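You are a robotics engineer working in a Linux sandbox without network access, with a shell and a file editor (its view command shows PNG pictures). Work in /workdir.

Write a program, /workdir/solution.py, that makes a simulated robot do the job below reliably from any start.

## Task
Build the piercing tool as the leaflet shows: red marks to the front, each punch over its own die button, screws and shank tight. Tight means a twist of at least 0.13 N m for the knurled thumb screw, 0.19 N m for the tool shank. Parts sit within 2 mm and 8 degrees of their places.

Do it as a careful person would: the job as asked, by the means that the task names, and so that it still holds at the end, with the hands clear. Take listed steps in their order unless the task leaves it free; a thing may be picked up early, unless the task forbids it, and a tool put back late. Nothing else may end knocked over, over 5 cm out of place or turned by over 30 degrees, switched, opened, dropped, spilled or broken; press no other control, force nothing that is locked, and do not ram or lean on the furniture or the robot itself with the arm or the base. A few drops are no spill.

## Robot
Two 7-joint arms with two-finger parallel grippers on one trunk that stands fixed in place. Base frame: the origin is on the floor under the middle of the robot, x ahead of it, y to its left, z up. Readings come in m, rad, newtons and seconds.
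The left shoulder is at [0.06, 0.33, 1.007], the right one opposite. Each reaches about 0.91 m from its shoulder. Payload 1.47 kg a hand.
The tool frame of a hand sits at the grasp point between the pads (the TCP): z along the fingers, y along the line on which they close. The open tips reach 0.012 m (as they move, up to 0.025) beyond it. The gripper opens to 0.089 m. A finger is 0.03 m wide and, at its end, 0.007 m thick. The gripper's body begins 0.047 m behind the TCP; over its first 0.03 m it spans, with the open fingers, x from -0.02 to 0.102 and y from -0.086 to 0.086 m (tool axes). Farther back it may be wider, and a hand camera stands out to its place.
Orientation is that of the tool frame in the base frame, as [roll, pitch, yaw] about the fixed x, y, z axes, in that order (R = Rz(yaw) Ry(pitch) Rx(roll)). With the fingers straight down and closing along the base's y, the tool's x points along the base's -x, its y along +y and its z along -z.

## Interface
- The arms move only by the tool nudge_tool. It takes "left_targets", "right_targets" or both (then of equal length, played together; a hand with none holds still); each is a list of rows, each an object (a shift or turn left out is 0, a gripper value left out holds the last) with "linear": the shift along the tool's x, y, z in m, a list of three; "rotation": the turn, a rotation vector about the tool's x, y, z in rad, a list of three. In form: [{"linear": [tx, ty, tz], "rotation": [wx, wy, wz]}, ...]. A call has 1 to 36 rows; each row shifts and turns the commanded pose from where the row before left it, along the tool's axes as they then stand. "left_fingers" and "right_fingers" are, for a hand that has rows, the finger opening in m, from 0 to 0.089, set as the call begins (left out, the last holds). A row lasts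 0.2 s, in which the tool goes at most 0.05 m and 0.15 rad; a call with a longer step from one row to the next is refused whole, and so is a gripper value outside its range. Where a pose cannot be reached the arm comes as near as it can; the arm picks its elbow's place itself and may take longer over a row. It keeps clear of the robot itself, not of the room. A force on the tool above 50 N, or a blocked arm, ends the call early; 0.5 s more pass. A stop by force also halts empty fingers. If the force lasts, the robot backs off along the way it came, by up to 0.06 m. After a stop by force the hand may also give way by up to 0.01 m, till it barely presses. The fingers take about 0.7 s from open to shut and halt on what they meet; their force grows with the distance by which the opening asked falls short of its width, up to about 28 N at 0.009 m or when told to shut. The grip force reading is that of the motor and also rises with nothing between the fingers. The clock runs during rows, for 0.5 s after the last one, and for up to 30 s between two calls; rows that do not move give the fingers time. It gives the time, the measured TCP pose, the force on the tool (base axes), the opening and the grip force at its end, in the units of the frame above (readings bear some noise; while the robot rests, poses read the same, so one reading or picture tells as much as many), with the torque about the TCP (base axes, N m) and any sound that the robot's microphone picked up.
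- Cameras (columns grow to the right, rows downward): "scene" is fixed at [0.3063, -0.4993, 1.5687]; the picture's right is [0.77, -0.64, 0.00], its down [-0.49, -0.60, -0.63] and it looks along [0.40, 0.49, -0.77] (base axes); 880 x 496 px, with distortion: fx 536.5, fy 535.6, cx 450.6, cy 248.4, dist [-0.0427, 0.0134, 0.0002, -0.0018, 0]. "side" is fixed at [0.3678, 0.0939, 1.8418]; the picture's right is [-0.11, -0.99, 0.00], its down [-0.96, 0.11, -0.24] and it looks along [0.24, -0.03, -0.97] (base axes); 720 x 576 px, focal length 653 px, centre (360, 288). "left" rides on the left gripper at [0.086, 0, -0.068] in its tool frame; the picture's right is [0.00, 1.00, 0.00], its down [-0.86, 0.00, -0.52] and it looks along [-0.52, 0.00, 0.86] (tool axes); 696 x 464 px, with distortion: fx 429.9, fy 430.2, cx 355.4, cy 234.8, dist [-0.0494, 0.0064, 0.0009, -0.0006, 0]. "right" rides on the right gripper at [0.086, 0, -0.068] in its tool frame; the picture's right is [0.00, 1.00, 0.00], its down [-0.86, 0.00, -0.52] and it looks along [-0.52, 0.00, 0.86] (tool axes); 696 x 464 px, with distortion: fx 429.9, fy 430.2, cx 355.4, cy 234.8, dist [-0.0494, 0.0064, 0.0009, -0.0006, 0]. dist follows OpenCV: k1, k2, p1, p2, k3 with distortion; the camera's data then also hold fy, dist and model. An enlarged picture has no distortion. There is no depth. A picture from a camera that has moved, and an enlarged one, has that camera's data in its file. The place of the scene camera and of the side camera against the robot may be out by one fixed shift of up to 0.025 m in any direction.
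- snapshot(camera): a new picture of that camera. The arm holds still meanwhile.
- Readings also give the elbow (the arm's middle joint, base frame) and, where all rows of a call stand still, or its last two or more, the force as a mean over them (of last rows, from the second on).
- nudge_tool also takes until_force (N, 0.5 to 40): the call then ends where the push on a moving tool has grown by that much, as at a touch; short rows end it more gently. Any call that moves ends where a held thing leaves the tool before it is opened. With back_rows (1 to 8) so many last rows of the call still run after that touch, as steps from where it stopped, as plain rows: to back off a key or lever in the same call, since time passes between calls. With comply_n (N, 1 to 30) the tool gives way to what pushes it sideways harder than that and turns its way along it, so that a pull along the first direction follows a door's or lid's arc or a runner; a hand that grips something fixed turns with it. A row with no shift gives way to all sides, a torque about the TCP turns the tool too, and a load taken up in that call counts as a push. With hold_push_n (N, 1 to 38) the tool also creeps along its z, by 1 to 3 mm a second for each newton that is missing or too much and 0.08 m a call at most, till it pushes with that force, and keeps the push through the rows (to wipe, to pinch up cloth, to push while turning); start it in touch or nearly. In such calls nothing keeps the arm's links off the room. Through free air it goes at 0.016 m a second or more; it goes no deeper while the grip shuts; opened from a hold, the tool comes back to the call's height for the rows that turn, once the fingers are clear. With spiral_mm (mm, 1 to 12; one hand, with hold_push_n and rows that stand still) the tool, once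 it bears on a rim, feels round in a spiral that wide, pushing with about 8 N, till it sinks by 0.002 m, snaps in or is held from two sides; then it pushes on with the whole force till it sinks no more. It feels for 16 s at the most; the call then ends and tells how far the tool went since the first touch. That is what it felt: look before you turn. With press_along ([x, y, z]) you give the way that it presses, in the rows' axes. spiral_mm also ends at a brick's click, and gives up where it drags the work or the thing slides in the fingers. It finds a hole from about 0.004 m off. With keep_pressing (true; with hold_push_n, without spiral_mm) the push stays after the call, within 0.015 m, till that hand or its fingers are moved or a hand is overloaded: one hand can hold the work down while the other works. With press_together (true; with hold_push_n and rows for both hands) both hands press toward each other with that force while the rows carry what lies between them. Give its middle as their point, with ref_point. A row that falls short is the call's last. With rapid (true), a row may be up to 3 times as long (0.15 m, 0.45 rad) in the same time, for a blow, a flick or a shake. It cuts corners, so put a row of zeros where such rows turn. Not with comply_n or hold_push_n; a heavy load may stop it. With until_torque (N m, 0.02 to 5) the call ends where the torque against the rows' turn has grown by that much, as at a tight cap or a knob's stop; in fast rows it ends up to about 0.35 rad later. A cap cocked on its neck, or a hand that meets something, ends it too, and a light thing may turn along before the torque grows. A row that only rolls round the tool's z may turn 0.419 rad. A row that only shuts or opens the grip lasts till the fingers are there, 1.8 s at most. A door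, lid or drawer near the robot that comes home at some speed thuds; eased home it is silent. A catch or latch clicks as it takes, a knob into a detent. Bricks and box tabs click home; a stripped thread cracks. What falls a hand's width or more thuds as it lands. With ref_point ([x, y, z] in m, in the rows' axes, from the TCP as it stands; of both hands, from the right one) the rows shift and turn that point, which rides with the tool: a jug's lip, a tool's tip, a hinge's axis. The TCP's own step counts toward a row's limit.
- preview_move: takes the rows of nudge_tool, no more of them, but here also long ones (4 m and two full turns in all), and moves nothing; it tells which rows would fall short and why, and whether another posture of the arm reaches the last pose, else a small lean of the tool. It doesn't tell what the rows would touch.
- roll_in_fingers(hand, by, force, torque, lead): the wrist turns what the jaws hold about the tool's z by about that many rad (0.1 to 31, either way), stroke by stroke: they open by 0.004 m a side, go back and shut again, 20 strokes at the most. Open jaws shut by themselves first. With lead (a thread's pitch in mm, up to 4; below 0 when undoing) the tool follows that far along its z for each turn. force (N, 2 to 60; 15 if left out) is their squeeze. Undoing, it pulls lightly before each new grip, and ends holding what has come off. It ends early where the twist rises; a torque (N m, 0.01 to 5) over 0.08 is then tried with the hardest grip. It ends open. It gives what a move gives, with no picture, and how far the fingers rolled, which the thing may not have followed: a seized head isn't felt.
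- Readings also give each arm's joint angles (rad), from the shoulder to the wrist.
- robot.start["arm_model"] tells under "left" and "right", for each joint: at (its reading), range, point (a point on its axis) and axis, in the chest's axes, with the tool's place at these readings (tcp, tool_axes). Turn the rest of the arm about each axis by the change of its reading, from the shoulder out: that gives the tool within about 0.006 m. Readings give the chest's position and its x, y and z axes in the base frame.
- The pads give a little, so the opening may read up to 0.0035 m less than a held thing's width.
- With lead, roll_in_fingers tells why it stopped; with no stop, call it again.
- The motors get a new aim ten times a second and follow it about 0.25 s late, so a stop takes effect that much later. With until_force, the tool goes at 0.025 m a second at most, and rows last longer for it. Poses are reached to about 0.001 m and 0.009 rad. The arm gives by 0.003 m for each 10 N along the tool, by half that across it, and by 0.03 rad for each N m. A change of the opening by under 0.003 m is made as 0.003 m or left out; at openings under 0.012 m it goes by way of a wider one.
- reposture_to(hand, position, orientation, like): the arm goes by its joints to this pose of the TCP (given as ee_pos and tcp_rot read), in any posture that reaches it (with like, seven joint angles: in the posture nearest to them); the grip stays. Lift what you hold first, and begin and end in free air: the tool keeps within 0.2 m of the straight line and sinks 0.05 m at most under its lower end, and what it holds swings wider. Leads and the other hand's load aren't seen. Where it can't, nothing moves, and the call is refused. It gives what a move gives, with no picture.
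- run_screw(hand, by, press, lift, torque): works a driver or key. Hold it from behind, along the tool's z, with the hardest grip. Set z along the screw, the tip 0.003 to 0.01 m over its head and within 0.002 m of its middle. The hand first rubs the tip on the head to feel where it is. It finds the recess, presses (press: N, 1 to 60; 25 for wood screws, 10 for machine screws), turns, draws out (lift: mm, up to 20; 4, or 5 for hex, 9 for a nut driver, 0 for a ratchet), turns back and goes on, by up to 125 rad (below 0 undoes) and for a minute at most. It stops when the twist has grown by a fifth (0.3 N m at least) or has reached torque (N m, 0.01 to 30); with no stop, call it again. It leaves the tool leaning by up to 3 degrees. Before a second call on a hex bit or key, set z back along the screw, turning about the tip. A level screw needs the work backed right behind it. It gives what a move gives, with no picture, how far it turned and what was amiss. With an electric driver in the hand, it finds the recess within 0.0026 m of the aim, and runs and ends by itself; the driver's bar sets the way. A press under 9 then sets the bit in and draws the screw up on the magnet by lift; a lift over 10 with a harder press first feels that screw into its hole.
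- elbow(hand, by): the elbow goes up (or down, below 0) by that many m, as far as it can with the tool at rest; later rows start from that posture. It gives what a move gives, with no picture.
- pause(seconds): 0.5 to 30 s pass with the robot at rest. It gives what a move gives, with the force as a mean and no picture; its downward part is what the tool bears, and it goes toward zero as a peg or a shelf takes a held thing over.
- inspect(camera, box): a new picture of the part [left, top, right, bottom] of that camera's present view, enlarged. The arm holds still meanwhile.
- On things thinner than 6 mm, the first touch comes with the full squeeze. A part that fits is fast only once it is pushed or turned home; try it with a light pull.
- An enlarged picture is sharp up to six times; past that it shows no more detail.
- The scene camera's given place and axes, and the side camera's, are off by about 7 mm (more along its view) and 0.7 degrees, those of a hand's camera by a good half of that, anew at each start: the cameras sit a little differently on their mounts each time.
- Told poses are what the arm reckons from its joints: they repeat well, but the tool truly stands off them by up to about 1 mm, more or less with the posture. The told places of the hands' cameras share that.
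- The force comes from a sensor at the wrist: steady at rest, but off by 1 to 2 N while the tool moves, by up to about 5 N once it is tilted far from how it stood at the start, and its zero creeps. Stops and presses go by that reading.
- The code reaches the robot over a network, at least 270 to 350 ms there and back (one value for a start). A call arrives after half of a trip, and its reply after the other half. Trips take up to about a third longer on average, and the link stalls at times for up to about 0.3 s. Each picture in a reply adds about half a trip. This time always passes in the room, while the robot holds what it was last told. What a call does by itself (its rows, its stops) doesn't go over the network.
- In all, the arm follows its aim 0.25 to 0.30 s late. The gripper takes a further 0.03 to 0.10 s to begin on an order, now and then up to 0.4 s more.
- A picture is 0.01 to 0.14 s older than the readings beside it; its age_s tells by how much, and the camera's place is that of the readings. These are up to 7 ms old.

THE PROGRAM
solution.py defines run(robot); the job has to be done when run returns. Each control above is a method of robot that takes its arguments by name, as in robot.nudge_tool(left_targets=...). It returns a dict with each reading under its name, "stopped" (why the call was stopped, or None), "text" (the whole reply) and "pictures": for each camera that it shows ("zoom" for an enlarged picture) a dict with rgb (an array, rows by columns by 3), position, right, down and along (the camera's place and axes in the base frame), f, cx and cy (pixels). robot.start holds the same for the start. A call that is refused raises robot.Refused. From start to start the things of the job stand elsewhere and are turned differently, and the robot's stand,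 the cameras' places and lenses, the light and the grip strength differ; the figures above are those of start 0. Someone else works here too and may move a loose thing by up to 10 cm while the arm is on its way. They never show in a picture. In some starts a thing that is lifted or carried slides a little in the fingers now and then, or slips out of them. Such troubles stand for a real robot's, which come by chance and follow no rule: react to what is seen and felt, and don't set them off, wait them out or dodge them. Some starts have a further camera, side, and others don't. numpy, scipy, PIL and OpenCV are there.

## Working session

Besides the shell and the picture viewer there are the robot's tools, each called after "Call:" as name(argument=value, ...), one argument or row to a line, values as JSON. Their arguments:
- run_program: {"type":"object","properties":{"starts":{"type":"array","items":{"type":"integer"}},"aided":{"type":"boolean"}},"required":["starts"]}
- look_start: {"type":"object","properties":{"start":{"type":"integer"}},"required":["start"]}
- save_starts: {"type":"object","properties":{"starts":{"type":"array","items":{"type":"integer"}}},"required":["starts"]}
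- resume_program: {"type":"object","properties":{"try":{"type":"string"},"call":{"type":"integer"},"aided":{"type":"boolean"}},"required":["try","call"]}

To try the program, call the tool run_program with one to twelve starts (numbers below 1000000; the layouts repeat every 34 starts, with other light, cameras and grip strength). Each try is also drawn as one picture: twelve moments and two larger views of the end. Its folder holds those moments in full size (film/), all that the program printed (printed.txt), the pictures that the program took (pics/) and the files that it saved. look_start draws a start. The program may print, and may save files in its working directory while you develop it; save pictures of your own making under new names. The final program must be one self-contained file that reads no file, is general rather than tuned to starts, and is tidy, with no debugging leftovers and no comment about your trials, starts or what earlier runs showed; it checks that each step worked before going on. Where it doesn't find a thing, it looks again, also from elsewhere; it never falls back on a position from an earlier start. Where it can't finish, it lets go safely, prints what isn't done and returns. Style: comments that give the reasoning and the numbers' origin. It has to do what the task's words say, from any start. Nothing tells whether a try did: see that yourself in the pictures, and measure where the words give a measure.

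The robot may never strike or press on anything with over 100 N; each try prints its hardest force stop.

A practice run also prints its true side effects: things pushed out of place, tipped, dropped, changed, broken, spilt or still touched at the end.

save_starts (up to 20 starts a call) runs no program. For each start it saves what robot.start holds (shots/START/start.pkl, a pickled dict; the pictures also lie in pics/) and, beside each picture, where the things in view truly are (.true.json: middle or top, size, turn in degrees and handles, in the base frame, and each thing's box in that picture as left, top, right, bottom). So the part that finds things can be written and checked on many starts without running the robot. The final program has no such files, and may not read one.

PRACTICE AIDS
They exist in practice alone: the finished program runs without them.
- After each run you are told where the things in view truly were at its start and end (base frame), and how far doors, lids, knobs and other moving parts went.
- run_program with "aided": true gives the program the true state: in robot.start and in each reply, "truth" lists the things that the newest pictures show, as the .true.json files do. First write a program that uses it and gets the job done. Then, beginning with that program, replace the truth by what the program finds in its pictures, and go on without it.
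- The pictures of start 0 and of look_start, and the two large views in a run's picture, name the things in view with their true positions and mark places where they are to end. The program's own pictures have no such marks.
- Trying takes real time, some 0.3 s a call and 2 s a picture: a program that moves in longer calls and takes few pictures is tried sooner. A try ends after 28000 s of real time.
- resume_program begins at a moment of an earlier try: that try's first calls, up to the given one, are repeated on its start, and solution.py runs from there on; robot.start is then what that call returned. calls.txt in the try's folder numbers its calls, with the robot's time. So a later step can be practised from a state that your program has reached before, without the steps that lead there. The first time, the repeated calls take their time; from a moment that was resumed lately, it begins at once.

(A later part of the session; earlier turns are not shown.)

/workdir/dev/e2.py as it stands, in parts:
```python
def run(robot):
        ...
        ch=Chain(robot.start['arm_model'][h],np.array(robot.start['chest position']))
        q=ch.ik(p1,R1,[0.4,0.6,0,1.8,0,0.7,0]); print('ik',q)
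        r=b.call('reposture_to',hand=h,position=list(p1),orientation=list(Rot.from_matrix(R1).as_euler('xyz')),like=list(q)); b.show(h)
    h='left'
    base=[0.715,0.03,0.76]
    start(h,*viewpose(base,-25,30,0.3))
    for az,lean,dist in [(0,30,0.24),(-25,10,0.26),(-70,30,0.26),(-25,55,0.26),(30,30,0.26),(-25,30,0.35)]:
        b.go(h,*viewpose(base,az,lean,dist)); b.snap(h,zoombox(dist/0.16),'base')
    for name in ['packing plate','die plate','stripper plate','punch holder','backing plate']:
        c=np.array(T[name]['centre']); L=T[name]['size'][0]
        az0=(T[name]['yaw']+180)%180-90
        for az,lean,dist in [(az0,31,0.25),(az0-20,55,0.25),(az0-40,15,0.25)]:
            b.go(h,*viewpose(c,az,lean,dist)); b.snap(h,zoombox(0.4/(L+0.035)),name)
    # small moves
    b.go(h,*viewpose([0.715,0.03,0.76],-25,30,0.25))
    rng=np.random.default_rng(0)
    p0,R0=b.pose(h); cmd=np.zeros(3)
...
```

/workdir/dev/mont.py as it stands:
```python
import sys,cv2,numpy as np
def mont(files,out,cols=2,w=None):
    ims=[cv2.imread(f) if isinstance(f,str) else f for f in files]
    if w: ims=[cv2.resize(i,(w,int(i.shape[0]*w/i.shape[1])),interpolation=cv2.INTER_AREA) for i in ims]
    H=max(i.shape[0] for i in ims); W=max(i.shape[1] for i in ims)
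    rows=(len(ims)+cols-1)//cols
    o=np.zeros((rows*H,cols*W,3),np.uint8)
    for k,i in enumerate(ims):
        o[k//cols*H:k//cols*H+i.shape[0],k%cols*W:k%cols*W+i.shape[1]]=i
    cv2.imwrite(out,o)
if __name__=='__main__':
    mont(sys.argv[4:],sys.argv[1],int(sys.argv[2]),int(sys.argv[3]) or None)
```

View /workdir/v/a.png

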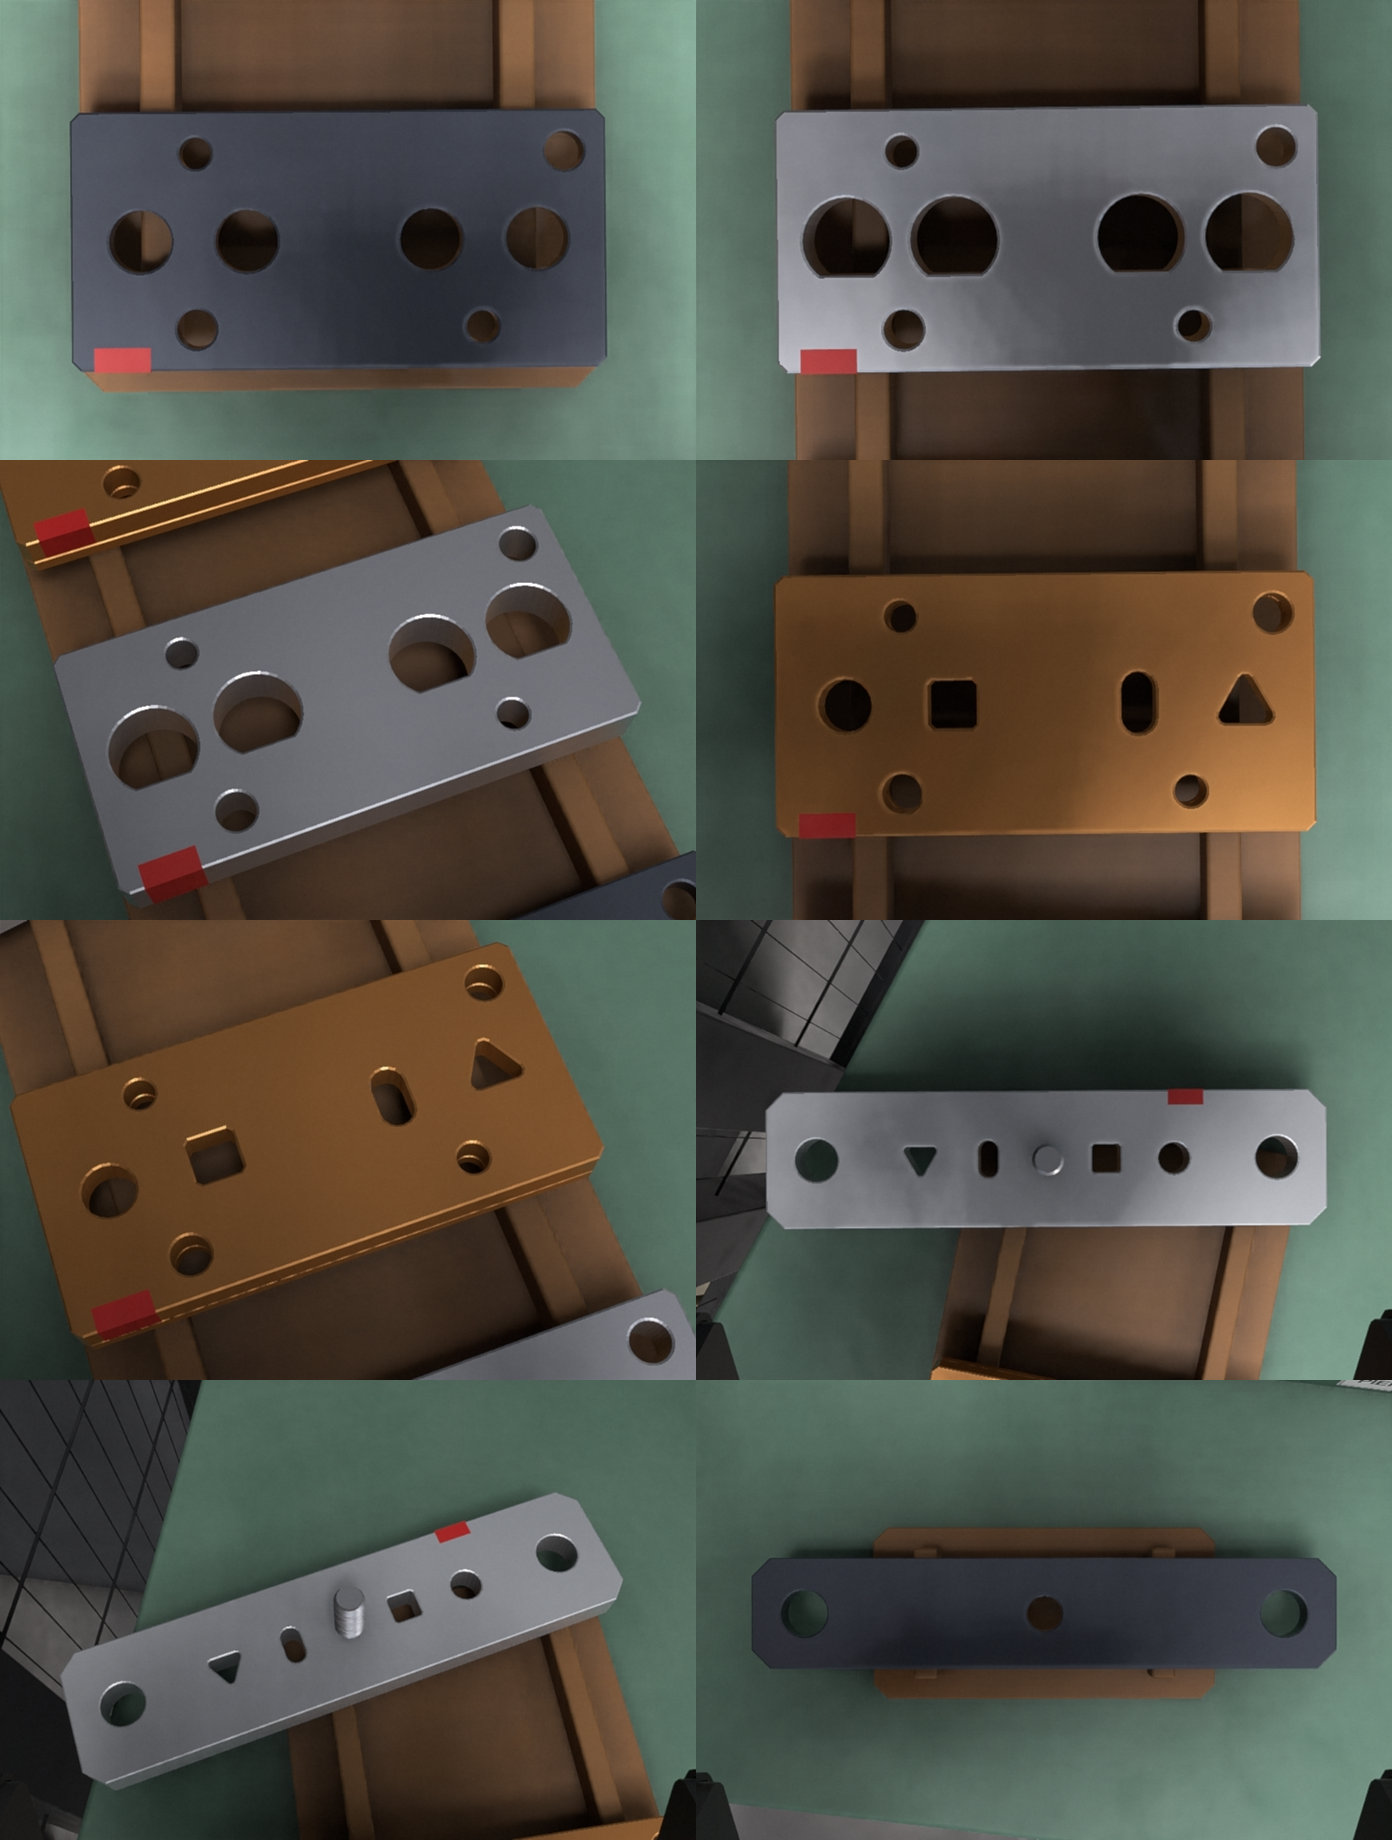

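View /workdir/v/b.png

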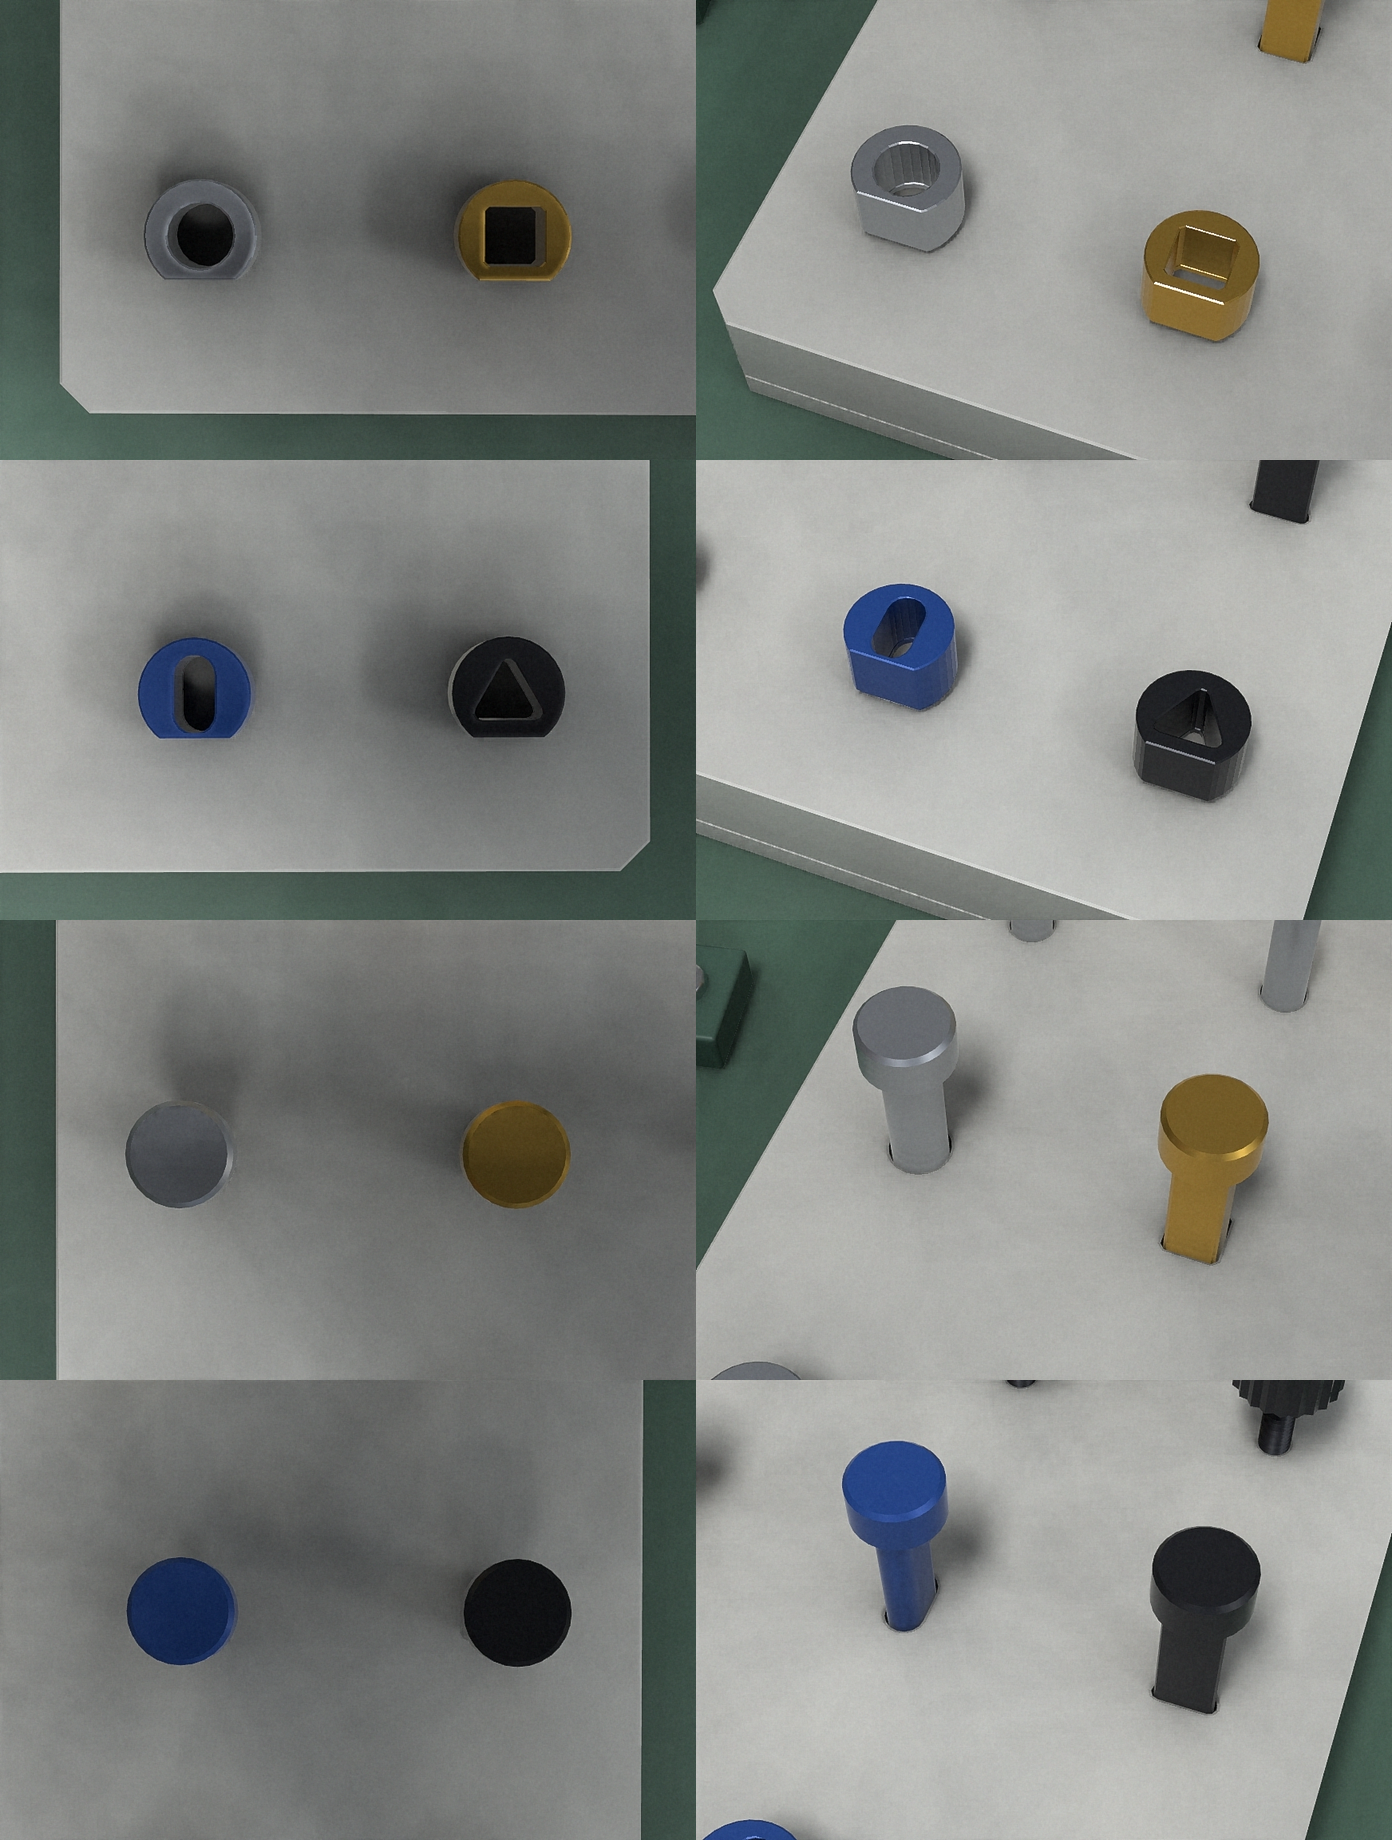

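View /workdir/v/c.png

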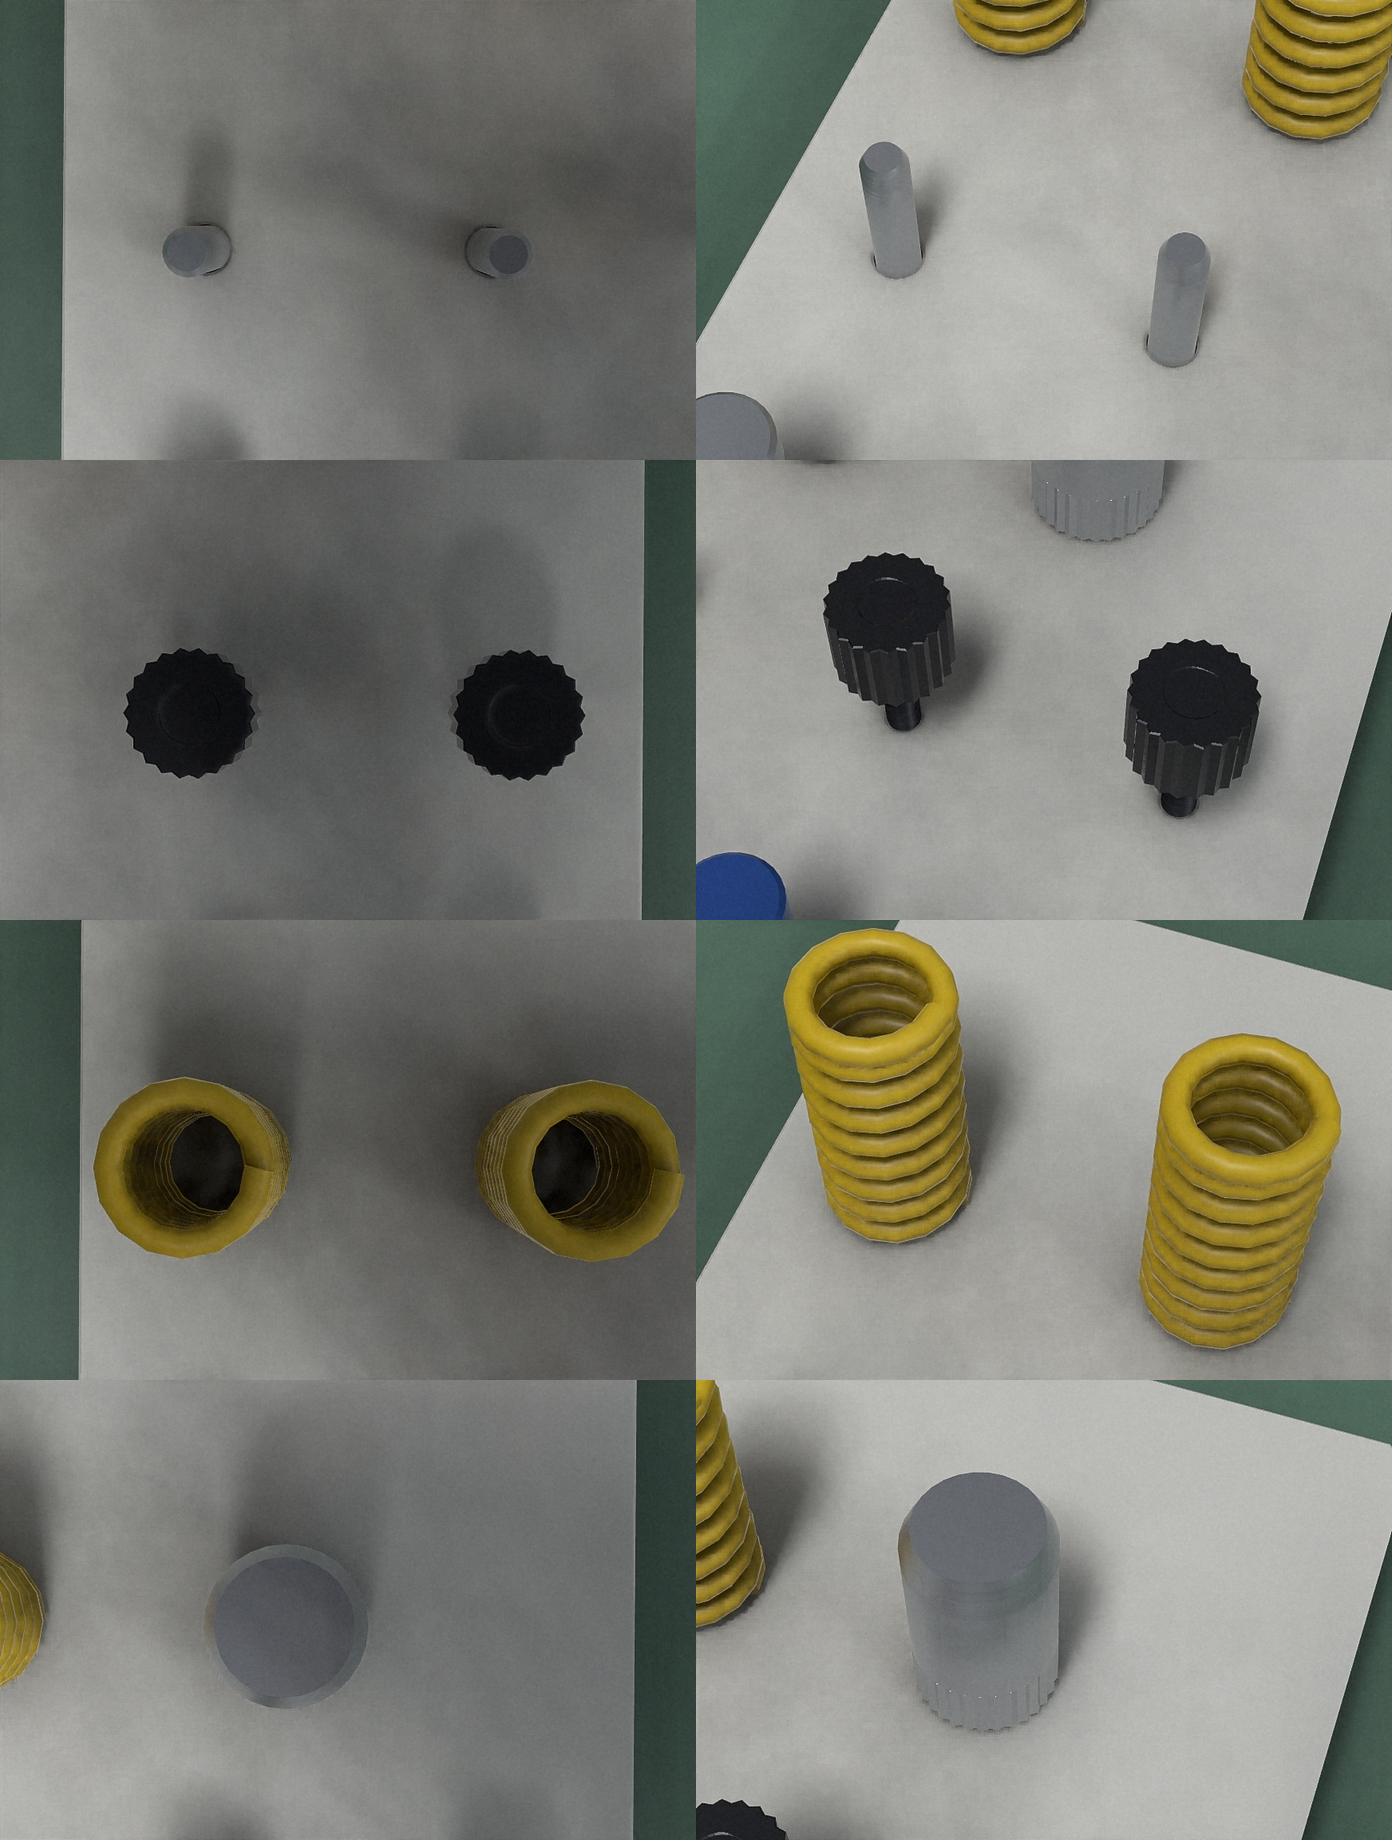

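```bash
mkdir -p /workdir/src; cd /workdir/src; cat > a_geometry.py <<'EOF'
import cv2
import numpy as np
from scipy import fft, ndimage
from scipy.spatial.transform import Rotation

MM = 0.001
DEG = np.pi / 180
EX, EY, EZ = np.eye(3)


class Trouble(Exception):
    """A step did not work out as planned."""


# ---------------------------------------------------------------- geometry
# A pose is a 4 x 4 matrix; stacks of poses have leading axes.

def turn(vector):
    return Rotation.from_rotvec(vector).as_matrix()


def turn_vector(matrix):
    return Rotation.from_matrix(matrix).as_rotvec()


def pose(place=(0, 0, 0), axes=np.eye(3)):
    place, axes = np.asarray(place, float), np.asarray(axes, float)
    result = np.zeros(np.broadcast_shapes(place.shape[:-1], axes.shape[:-2]) + (4, 4))
    result[..., :3, :3], result[..., :3, 3], result[..., 3, 3] = axes, place, 1
    return result


def at_mm(x=0, y=0, z=0, yaw=0):
    return pose(np.array([x, y, z]) * MM, turn(EZ * yaw))


def inverse(frame):
    axes = np.swapaxes(frame[..., :3, :3], -1, -2)
    return pose(-(axes @ frame[..., :3, 3:])[..., 0], axes)


def carry(frame, points):
    """Points given in a frame, in the coordinates that the frame is given in."""
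    return np.asarray(points) @ frame[:3, :3].T + frame[:3, 3]


def shifted(frame, shift):
    result = frame.copy()
    result[..., :3, 3] += shift
    return result


def turned_about(frame, point, vector):
    axes = turn(vector)
    return pose(point - axes @ point, axes) @ frame


def unit(vectors):
    return vectors / (np.linalg.norm(vectors, axis=-1, keepdims=True) + 1e-12)


def wrap(angle, period=2 * np.pi):
    return (angle + period / 2) % period - period / 2


def yaw_of(frame):
    return np.arctan2(frame[..., 1, 0], frame[..., 0, 0])


def tilt_of(frame):
    return np.arccos(np.clip(frame[..., 2, 2], -1, 1))


def apart(one, other):
    """Distance and angle between two poses."""
    return (np.linalg.norm(one[:3, 3] - other[:3, 3]),
            np.linalg.norm(turn_vector(one[:3, :3].T @ other[:3, :3])))


def leaning(azimuth, lean):
    """Tool axes with the fingers down, leaning toward azimuth, the camera on that side."""
    azimuth, lean = np.broadcast_arrays(azimuth, lean)
    out = np.stack([np.cos(azimuth), np.sin(azimuth), 0 * azimuth], -1)
    cos, sin = np.cos(lean)[..., None], np.sin(lean)[..., None]
    x, z = cos * out + sin * EZ, sin * out - cos * EZ
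    return np.stack([x, np.cross(z, x), z], -1)


class Solid:
    """A box, or a cylinder about its z, for clearances and lines of sight."""

    def __init__(self, frame, half, round_=False):
        self.frame, self.half, self.round = frame, np.asarray(half, float), round_

    def moved(self, frame):
        return Solid(frame @ self.frame, self.half, self.round)

    def distance(self, points):
        local = np.abs((points - self.frame[:3, 3]) @ self.frame[:3, :3])
        if self.round:
            local = np.stack([np.hypot(local[..., 0], local[..., 1]), local[..., 2]], -1)
        over = local - (self.half[1:] if self.round else self.half)
        return np.linalg.norm(np.maximum(over, 0), axis=-1) + np.minimum(over.max(-1), 0)

    def hides(self, eye, points, grow):
        """Whether the solid, grown by that much, cuts the line from the eye to each point."""
        start = (eye - self.frame[:3, 3]) @ self.frame[:3, :3]
        ray = (points - eye) @ self.frame[:3, :3] + 1e-12
        half = self.half + grow
        one, other = (-half - start) / ray, (half - start) / ray
        enter, leave = np.minimum(one, other).max(1), np.maximum(one, other).min(1)
        if self.round:
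            square = (ray[:, :2] ** 2).sum(1)
            middle = -(ray[:, :2] @ start[:2]) / square
            spread = middle ** 2 - (start[:2] @ start[:2] - half[0] ** 2) / square
            spread = np.where(spread > 0, np.sqrt(np.abs(spread)), -np.inf)
            enter, leave = np.maximum(enter, middle - spread), np.minimum(leave, middle + spread)
        return np.maximum(enter, 0) < np.minimum(leave, 1)

    def surface(self, spacing):
        """Points all over the solid's surface."""
        lines = [np.linspace(-h, h, int(np.ceil(2 * h / spacing)) + 1) for h in self.half]
        grid = np.stack(np.meshgrid(*lines, indexing='ij'), -1).reshape(-1, 3)
        grid = grid[(np.abs(grid) > self.half - 1e-9).any(1)]
        if self.round:
            flat = grid[:, :2]
            flat *= (np.abs(flat).max(1) / (np.linalg.norm(flat, axis=1) + 1e-12))[:, None]
        return carry(self.frame, grid)


def box(x, y, z):
    """A box between pairs of limits in mm."""
    limits = np.array([x, y, z], float) * MM
    return Solid(pose(limits.mean(1)), np.abs(limits[:, 1] - limits[:, 0]) / 2)


def post(diameter, z, x=0, y=0):
    """An upright cylinder; measures in mm."""
    half = np.array([diameter, diameter, z[1] - z[0]]) * MM / 2
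    return Solid(at_mm(x, y, (z[0] + z[1]) / 2), half, True)
EOF
cat > b_parts.py <<'EOF'


# ---------------------------------------------------------------- the parts
# Measures are in mm, taken from enlarged pictures of the parts. In the frame of
# a part x runs to the right and y to the rear as the leaflet shows it; the
# origin is the middle of its underside (of the top face for the base and the tray).

def circle(diameter, x=0, y=0):
    angles = np.linspace(0, 2 * np.pi, 48, endpoint=False)
    return np.stack([np.cos(angles), np.sin(angles)], 1) * diameter / 2 + [x, y]


def chamfered(length, width, chamfer, x=0):
    a, b, c = length / 2, width / 2, chamfer
    half = np.array([[a, c - b], [a, b - c], [a - c, b], [c - a, b]])
    return np.vstack([half, -half]) + [x, 0]


def flatted(diameter, flat, x=0):
    """A circle with a flat at its front, as the die buttons and their seats have."""
    points = circle(diameter, x)
    points[:, 1] = np.maximum(points[:, 1], -flat)
    return points


def profile(shape, play, x=0):
    """The cutting profile of a punch, widened all round by play."""
    if shape == 'round':
        return circle(10 + 2 * play, x)
    corners, radius = {'square': (np.array([[4, 4], [-4, 4], [-4, -4], [4, -4]]), 0.5),
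                       'oblong': (np.array([[0, 3], [0, -3]]), 3),
                       'triangular': (np.array([[0, 4.2], [-4.2, -3.3], [4.2, -3.3]]), 0.8)}[shape]
    points = (corners[:, None] + circle(2 * (radius + play))).reshape(-1, 2)
    return cv2.convexHull(points.astype(np.float32))[:, 0] + np.array([x, 0.0])


class Shape:
    """What a thing looks like (edges, round walls, a red mark) and the room that it takes."""

    def __init__(self, solids, loops=(), walls=(), mark=None, spacing=1.5):
        self.solids, self.walls, self.mark = solids, walls, mark
        points, tangents, index = [], [], []
        for number, (corners, z) in enumerate(loops):
            closed = np.vstack([corners, corners[:1]])
            run = np.r_[0, np.cumsum(np.linalg.norm(np.diff(closed, axis=0), axis=1))]
            # Long outlines are sampled more thinly, so that the holes keep their say.
            count = int(np.clip(run[-1] / spacing, 20, 130))
            where = (np.arange(count) + 0.5) * run[-1] / count
            on = [np.stack([np.interp(where + ahead, run, closed[:, 0]),
                            np.interp(where + ahead, run, closed[:, 1]), 0 * where + z], 1)
                  for ahead in (0, -0.3, 0.3)]
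            points.append(on[0] * MM)
            tangents.append(unit(on[2] - on[1]))
            index.append(np.full(count, number))
        self.points, self.tangents, self.loop = map(np.concatenate, (points, tangents, index))

    def edges(self, eye):
        """Points and directions of the edges, with the outlines of round walls seen from eye."""
        points, tangents = [self.points], [self.tangents]
        for diameter, low, high, x in self.walls:
            toward = eye[:2] / MM - [x, 0]
            swing = np.arccos(min(1, diameter / 2 / np.linalg.norm(toward)))
            heights = np.arange(low + 0.7, high, 1.4)
            for angle in np.arctan2(toward[1], toward[0]) + np.array([-swing, swing]):
                foot = [x + diameter / 2 * np.cos(angle), diameter / 2 * np.sin(angle), 0]
                points.append((foot + heights[:, None] * EZ) * MM)
                tangents.append(np.tile(EZ, (len(heights), 1)))
        return np.vstack(points), np.vstack(tangents)


STATIONS = {'round': -43, 'square': -20, 'oblong': 20, 'triangular': 43}
DOWEL_HOLES = [(-31, -19), (49, 19)]
SCREW_HOLES = [(-31, 19), (31, -19)]
PILLARS = [-78, 78]
PILLAR_HEIGHT = 90
BASE_HEIGHT = 20
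TRAY_HEIGHT = 24


def plate(length, width, height, chamfer, holes, mark=None, solids=(), loops=(), walls=()):
    faces = [(outline, height) for outline in [chamfered(length, width, chamfer)] + holes]
    body = box((-length / 2, length / 2), (-width / 2, width / 2), (0, height))
    return Shape([body, *solids], faces + list(loops), walls,
                 mark and np.array([mark, 2.5 - width / 2, height]) * MM)


def fixing_holes(dowel=8.8, screw=7.2):
    return ([circle(dowel, *at) for at in DOWEL_HOLES] + [circle(screw, *at) for at in SCREW_HOLES])


BASE = Shape(
    [box((-100, 100), (-50, 50), (-BASE_HEIGHT, 0)), box((-122, 122), (-12, 12), (-BASE_HEIGHT, -6))]
    + [post(14, (0, PILLAR_HEIGHT), x) for x in PILLARS],
    [(outline, 0) for outline in [chamfered(200, 100, 8)] + fixing_holes(8.4, 7)],
    mark=np.array([-47, -47.5, 0]) * MM)
PACKING = plate(116, 56, 6, 2, fixing_holes() + [circle(13.4, x) for x in STATIONS.values()], -47)
DIE = plate(116, 56, 13, 2, fixing_holes() + [flatted(18.8, 7.4, x) for x in STATIONS.values()], -47)
STRIPPER = plate(116, 56, 12, 2, fixing_holes() + [profile(s, 0.8, x) for s, x in STATIONS.items()], -47)
HOLDER = plate(190, 46, 12, 6,
               [circle(14.8, x) for x in PILLARS] + [profile(s, 0.4, x) for s, x in STATIONS.items()],
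               -47, [post(10, (12, 34))], [(circle(9), 34)])
BACKING = plate(190, 36, 8, 6, [circle(15.3, x) for x in PILLARS] + [circle(11.5)])
EOF
cat > c_vision.py <<'EOF'


# ---------------------------------------------------------------- vision

class View:
    """One picture with the camera that took it."""

    def __init__(self, picture, tool, mount, fingers=()):
        self.tool, self.mount, self.fingers = tool, mount, fingers
        self.focal = np.array([picture['f'], picture.get('fy', picture['f'])])
        self.centre = np.array([picture['cx'], picture['cy']]) - 0.5
        self.lens = picture.get('dist', [0] * 5)
        self.rgb = picture['rgb'].astype(np.float32)
        # Edges are judged on a log scale, so that shade and exposure matter little;
        # the offset keeps the grain of dark areas down.
        self.tone = np.log(cv2.GaussianBlur(self.rgb, (0, 0), 0.8) + 25)

    @property
    def camera(self):
        return self.tool @ self.mount

    def project(self, points):
        local = carry(inverse(self.camera), points)
        x, y = np.moveaxis(local[..., :2] / np.maximum(local[..., 2:], 1e-3), -1, 0)
        k1, k2, p1, p2, k3 = self.lens
        r2 = np.minimum(x * x + y * y, 2)
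        scale = 1 + r2 * (k1 + r2 * (k2 + r2 * k3))
        bent = np.stack([x * scale + 2 * p1 * x * y + p2 * (r2 + 2 * x * x),
                         y * scale + 2 * p2 * x * y + p1 * (r2 + 2 * y * y)], -1)
        return bent * self.focal + self.centre

    def sees(self, points, hidden_by=()):
        """Which points lie in the picture with nothing known in front of them."""
        pixels, eye = self.project(points), self.camera[:3, 3]
        seen = ((pixels > 3) & (pixels < np.array(self.rgb.shape[1::-1]) - 4)).all(-1)
        for solid in self.fingers:
            seen &= ~solid.moved(self.tool).hides(eye, points, 0.5 * MM)
        for solid in hidden_by:
            seen &= ~solid.hides(eye, points, -0.2 * MM)
        return seen

    def colours(self, points):
        return sample(self.rgb, self.project(points)[None])[0]


def sample(image, pixels):
    pixels = pixels.astype(np.float32)
    return cv2.remap(image, pixels[..., 0], pixels[..., 1], cv2.INTER_LINEAR,
                     borderMode=cv2.BORDER_REPLICATE)


def measure_edges(view, shape, frame, blur, hidden_by=()):
    """Look to either side of each visible edge point for the picture's edge.

    Returns the points, the directions across the line of sight in which they were
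    searched, the distances to the edges found (m) and how plain these are (0 to 1).
    """
    eye = view.camera[:3, 3]
    points, tangents = shape.edges(carry(inverse(frame), eye))
    points, tangents = carry(frame, points), tangents @ frame[:3, :3].T
    seen = view.sees(points, [s.moved(frame) for s in shape.solids] + list(hidden_by))
    points, tangents = points[seen], tangents[seen]
    across = unit(np.cross(tangents, points - eye))
    if not len(points):
        return points, across, np.zeros(0), np.zeros(0), seen
    pixel = np.median(np.linalg.norm(points - eye, axis=1)) / view.focal[0]
    blur = max(blur, pixel)
    step = max(0.7 * pixel, blur / 6)
    offsets = np.arange(-np.ceil(3 * blur / step), np.ceil(3 * blur / step) + 1) * step
    borders = np.r_[offsets - step / 2, offsets[-1] + step / 2]
    lines = points[:, None] + borders[:, None] * across[:, None]
    tones = sum(sample(view.tone, view.project(lines + along * tangents[:, None]))
                for along in np.array([-1, 0, 1]) * max(1.5 * pixel, 0.3 * MM)) / 3
    # Change of tone over about the width of a sharp edge.
    change = np.linalg.norm(np.diff(tones, axis=1), axis=2) * max(1, 2.5 * pixel / step)
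    # Peaks count, and a faint edge nearly as much as a strong one beside it.
    crest = (change / (ndimage.maximum_filter1d(change, 5, axis=1) + 1e-9)) ** 4
    plain = crest * change ** 2 / (change ** 2 + 0.15 ** 2)
    votes = plain * np.exp(-0.5 * (offsets / blur) ** 2)
    found = (votes ** 2 @ offsets) / ((votes ** 2).sum(1) + 1e-12)
    return points, across, found, votes.max(1), seen


def fit(views, shape, frame, blurs, doubt=(0.03,) * 3 + (0.5,) * 3, hidden_by=(), mount=None):
    """Move a shape till its edges lie on those of the pictures.

    blurs: the widths of the search (mm), round by round. doubt: how far off the first
    guess may be along and about its own axes, or the matrix that weighs such a change.
    With mount, the place of the hand camera on the tool is fitted too, in place.
    Returns the pose and the share of the edges that were found.
    """
    guess, size = frame, 6 if mount is None else 12
    prior = np.zeros((size, size))
    prior[:6, :6] = np.diag(np.power(doubt, -2.0)) if np.ndim(doubt) == 1 else doubt
    if mount is not None:
        prior[6:, 6:] = np.diag(np.repeat([6 * MM, 1 * DEG], 3) ** -2.0)
    state, support = np.zeros(size), 0
    for blur in np.asarray(blurs) * MM:
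        rows, found, plain = [], [], []
        for view in views:
            points, across, offset, weight, _ = measure_edges(view, shape, frame, blur, hidden_by)
            row = [across @ frame[:3, :3], np.cross(points - frame[:3, 3], across) @ frame[:3, :3]]
            if mount is not None:
                camera = view.camera
                row += [-across @ camera[:3, :3],
                        -np.cross(points - camera[:3, 3], across) @ camera[:3, :3]]
            rows.append(np.hstack(row))
            found.append(offset)
            plain.append(weight)
        rows, found, plain = np.vstack(rows), np.concatenate(found), np.concatenate(plain)
        if len(found) < 12:
            return guess, 0.0
        change = np.zeros(size)
        for _ in range(4):
            miss = found - rows @ change
            # Neighbouring points share their errors, so each counts as if it were 2 blurs off.
            weight = plain / (1 + (miss / (0.5 * blur)) ** 2) / (2 * blur) ** 2
            change = np.linalg.solve((rows.T * weight) @ rows + prior,
                                     (rows.T * weight) @ found - prior @ state)
        state += change
        frame = frame @ pose(change[:3], turn(change[3:6]))
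        if mount is not None:
            mount[:] = mount @ pose(change[6:9], turn(change[9:]))
        support = plain.mean()
    return frame, support
EOF
cd ../dev; cat > common.py <<'EOF'
import sys,glob,pickle,json,os,time
src=''.join(open(f).read() for f in sorted(glob.glob('/workdir/src/[a-z]_*.py')))
exec(compile(src,'solution_src','exec'))
sys.path.insert(0,'/workdir/dev')
from mont import mont
np.set_printoptions(precision=3,suppress=True,linewidth=160)
def campose(p):
    u,_,vt=np.linalg.svd(np.stack([p['right'],p['down'],p['along']],1)); return pose(p['position'],u@vt)
def draw(view,items,scale=1):
    im=view.rgb[...,::-1].astype(np.uint8).copy()
    if scale!=1: im=cv2.resize(im,None,fx=scale,fy=scale,interpolation=cv2.INTER_CUBIC)
    for it in items:
        shape,frame=it[:2]; hid=it[2] if len(it)>2 else ()
        pts,ac,f,w,_=measure_edges(view,shape,frame,0.4*MM,hid)
        if len(pts)==0: continue
        for p,ww in zip(view.project(pts),w):
            q=((p+0.5)*scale-0.5)*16
            cv2.circle(im,(int(q[0]),int(q[1])),14,(0,int(255*min(1,ww*2)),int(255*max(0,1-ww*2))),-1,cv2.LINE_AA,4)
    return im
EOF
cat > m1.py <<'EOF'
from common import *
log=pickle.load(open('/workdir/runs/004_start2/log.pkl','rb'))
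mount=np.eye(4)
def views(tag): return [View(p,campose(p),mount) for p in log if p['tag']==tag]
V=views('base')
best=max((fit(V[:1],BASE,pose([0.72+dx,0.03+dy,0.76],turn(EZ*-90*DEG)),[8,8,6,4,3,2,1,1],[.03,.03,.002,.001,.001,.1]) for dx in (-.01,.01) for dy in (-.02,0,.02)),key=lambda t:t[1])
print(best)
F,s=fit(V,BASE,best[0],[4,4,3,3,2,2,1,1,.6,.6,.4,.4,.3,.3],[.03]*3+[.01,.01,.1],mount=mount)
print(F,s,mount[:3,3]*1e3,turn_vector(mount[:3,:3])/DEG)
for v in V:
    f,s=fit([v],BASE,F,[1,.6,.4,.3,.3],[.03]*3+[1e-4,1e-4,.1]); print((f[:3,3]-F[:3,3])*1e3,(yaw_of(f)-yaw_of(F))/DEG,s)
def report(V,shape,F):
    A={}
    for v in V:
        f,s=fit([v],shape,F,[1,.6,.4,.3,.3],[.003]*3+[.003,.003,.1])
        pts,ac,off,w,seen=measure_edges(v,shape,f,0.5*MM)
        idx=np.where(seen)[0]; ok=idx<len(shape.loop); idx=idx[ok]
        n=np.cross(shape.tangents[idx],EZ); a=ac[ok]@f[:3,:3]
        for l in np.unique(shape.loop[idx]):
            m=shape.loop[idx]==l
            A.setdefault(l,[]).append((np.c_[a[m,:2],(a[m]*n[m]).sum(1)],off[ok][m],w[ok][m]))
    for l,x in sorted(A.items()):
        J,r,w=[np.concatenate(t) for t in zip(*x)]
        d=np.linalg.lstsq(J*w[:,None],r*w,rcond=None)[0]
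        print('  loop',l,'centre',shape.points[shape.loop==l].mean(0)*1e3,'dx dy dr',d*1e3,'w',round(w.mean(),2))
report(V,BASE,F)
ims=[draw(v,[(BASE,F)]) for v in V[:2]]
T={t['name']:t for t in log[0]['state'].get('truth',[])}
truth={t['name']:t for t in json.load(open('/workdir/shots/2/pics/000_side.true.json'))['things']}
out={'base':F,'mount':mount}
for name,shape in [('packing plate',PACKING),('die plate',DIE),('stripper plate',STRIPPER),('punch holder',HOLDER),('backing plate',BACKING)]:
    t=truth[name]; F0=pose(t['centre'][:2]+[t['foot_top_z'][0]],turn(EZ*t['yaw']*DEG)); V=views(name)
    F,s=fit(V,shape,F0,[3,2,2,1,1,.6,.4,.3,.3]); print(name,(F[:3,3]-F0[:3,3])*1e3,(yaw_of(F)-yaw_of(F0))/DEG,tilt_of(F)/DEG,s)
    report(V,shape,F); out[name]=F
    ims.append(draw(V[0],[(shape,F)]))
pickle.dump(out,open('/tmp/fits.pkl','wb'))
mont(ims[:1]+ims[2:],'/workdir/v/a.png',2)
EOF
time python3 m1.py
```

```text
(array([[ 0.003,  1.   ,  0.   ,  0.711],
       [-1.   ,  0.003, -0.   ,  0.03 ],
       [-0.   , -0.   ,  1.   ,  0.764],
       [ 0.   ,  0.   ,  0.   ,  1.   ]]), np.float64(0.897416611273643))
[[ 0.018  1.    -0.002  0.712]
 [-1.     0.018  0.     0.029]
 [ 0.     0.002  1.     0.762]
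 [ 0.     0.     0.     1.   ]] 0.8000931292136854 [-1.64  -1.754  3.444] [-0.069  0.378 -0.809]
[ 0.074 -0.04  -0.054] 0.027369315515415493 0.7917851702680027
[-0.193 -0.195 -0.171] 0.021722478847049954 0.9133477713408855
[ 0.074 -0.166 -0.054] -0.01424111908118903 0.864780148622509
[-0.122  0.33   0.097] 0.03381741439704135 0.7686495134026718
[ 0.042  0.185 -0.05 ] -0.009083494483252937 0.8335714771225708
[ 0.003 -0.056 -0.131] -0.009309536421363018 0.8448189271068047
  loop 0 centre [-0. -0.  0.] dx dy dr [ 0.002 -0.011  0.007] w 0.92
  loop 1 centre [-31. -19.   0.] dx dy dr [-0.082 -0.082 -0.175] w 0.84
  loop 2 centre [49. 19.  0.] dx dy dr [-0.086 -0.048 -0.207] w 0.8
  loop 3 centre [-31.  19.   0.] dx dy dr [-0.077 -0.065 -0.238] w 0.78
  loop 4 centre [ 31. -19.   0.] dx dy dr [-0.039 -0.091 -0.157] w 0.83
packing plate [ 0.69   0.108 -0.699] 1.4780545791861694 0.587631046203031 0.6613596524438637
  loop 0 centre [ 0. -0.  6.] dx dy dr [-0.02   0.019 -0.03 ] w 0.86
  loop 1 centre [-31. -19.   6.] dx dy dr [ 0.021 -0.04  -0.022] w 0.89
  loop 2 centre [49. 19.  6.] dx dy dr [ 0.045 -0.057 -0.017] w 0.86
  loop 3 centre [-31.  19.   6.] dx dy dr [ 0.017 -0.006 -0.104] w 0.85
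  loop 4 centre [ 31. -19.   6.] dx dy dr [ 0.062  0.048 -0.052] w 0.86
  loop 5 centre [-43.   0.   6.] dx dy dr [0.025 0.037 0.05 ] w 0.89
  loop 6 centre [-20.   0.   6.] dx dy dr [ 0.014 -0.001  0.023] w 0.88
  loop 7 centre [20.  0.  6.] dx dy dr [-0.016  0.005  0.043] w 0.85
  loop 8 centre [43.  0.  6.] dx dy dr [0.028 0.02  0.075] w 0.83
die plate [ 0.985  0.254 -0.314] 1.4148443659021372 0.4641873123693912 0.7901162508305669
  loop 0 centre [ 0. -0. 13.] dx dy dr [0.002 0.038 0.017] w 0.9
  loop 1 centre [-31. -19.  13.] dx dy dr [ 0.006 -0.048 -0.093] w 0.88
  loop 2 centre [49. 19. 13.] dx dy dr [ 0.043  0.11  -0.161] w 0.88
  loop 3 centre [-31.  19.  13.] dx dy dr [-0.06   0.088 -0.156] w 0.86
  loop 4 centre [ 31. -19.  13.] dx dy dr [ 0.023  0.005 -0.153] w 0.85
  loop 5 centre [-43.    0.4  13. ] dx dy dr [-0.091  0.021 -0.054] w 0.93
  loop 6 centre [-20.    0.4  13. ] dx dy dr [-0.07   0.037 -0.071] w 0.92
  loop 7 centre [20.   0.4 13. ] dx dy dr [ 0.025  0.064 -0.093] w 0.9
  loop 8 centre [43.   0.4 13. ] dx dy dr [ 0.047  0.05  -0.062] w 0.93
stripper plate [ 0.301 -0.81  -1.172] 1.4552963411475022 0.7115301010164009 0.789787421555787
  loop 0 centre [ 0. -0. 12.] dx dy dr [-0.016  0.018  0.   ] w 0.88
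  loop 1 centre [-31. -19.  12.] dx dy dr [-0.008  0.048 -0.075] w 0.89
  loop 2 centre [49. 19. 12.] dx dy dr [ 0.057  0.046 -0.114] w 0.91
  loop 3 centre [-31.  19.  12.] dx dy dr [-0.016  0.126 -0.144] w 0.89
  loop 4 centre [ 31. -19.  12.] dx dy dr [-0.025 -0.004 -0.122] w 0.87
  loop 5 centre [-43.   0.  12.] dx dy dr [ 0.001  0.061 -0.04 ] w 0.9
  loop 6 centre [-20.  -0.  12.] dx dy dr [-0.011  0.048 -0.061] w 0.89
  loop 7 centre [20.  0. 12.] dx dy dr [ 0.019  0.016 -0.076] w 0.91
  loop 8 centre [43.001 -0.778 12.   ] dx dy dr [-0.002  0.113  0.049] w 0.93
punch holder [ 0.781 -0.994 -0.426] 1.4144779478955787 0.2521638871427194 0.7949027443110478
  loop 0 centre [ 0.  0. 12.] dx dy dr [ 0.006 -0.046  0.051] w 0.92
  loop 1 centre [-78.   0.  12.] dx dy dr [ 0.035 -0.095 -0.257] w 0.81
  loop 2 centre [78.  0. 12.] dx dy dr [-0.085 -0.055 -0.197] w 0.88
  loop 3 centre [-43.   0.  12.] dx dy dr [ 0.019 -0.093 -0.217] w 0.86
  loop 4 centre [-19.998   0.003  12.   ] dx dy dr [ 0.015 -0.089 -0.174] w 0.86
  loop 5 centre [20.  0. 12.] dx dy dr [ 0.04  -0.11  -0.194] w 0.86
  loop 6 centre [42.999 -0.776 12.   ] dx dy dr [-0.025  0.104 -0.032] w 0.93
  loop 7 centre [ 0. -0. 34.] dx dy dr [-0.046 -0.008 -0.041] w 0.63
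backing plate [ 0.762 -0.213 -0.48 ] 0.9137017495755809 0.7369605969492631 0.7780183184900146
  loop 0 centre [-0. -0.  8.] dx dy dr [-0.038  0.027 -0.019] w 0.88
  loop 1 centre [-78.  -0.   8.] dx dy dr [ 0.009 -0.009 -0.045] w 0.85
  loop 2 centre [78. -0.  8.] dx dy dr [-0.056 -0.054  0.033] w 0.81
  loop 3 centre [-0.  0.  8.] dx dy dr [-0.002 -0.007 -0.064] w 0.87
real	0m2.480s
user	0m1.839s
sys	0m0.296s
```

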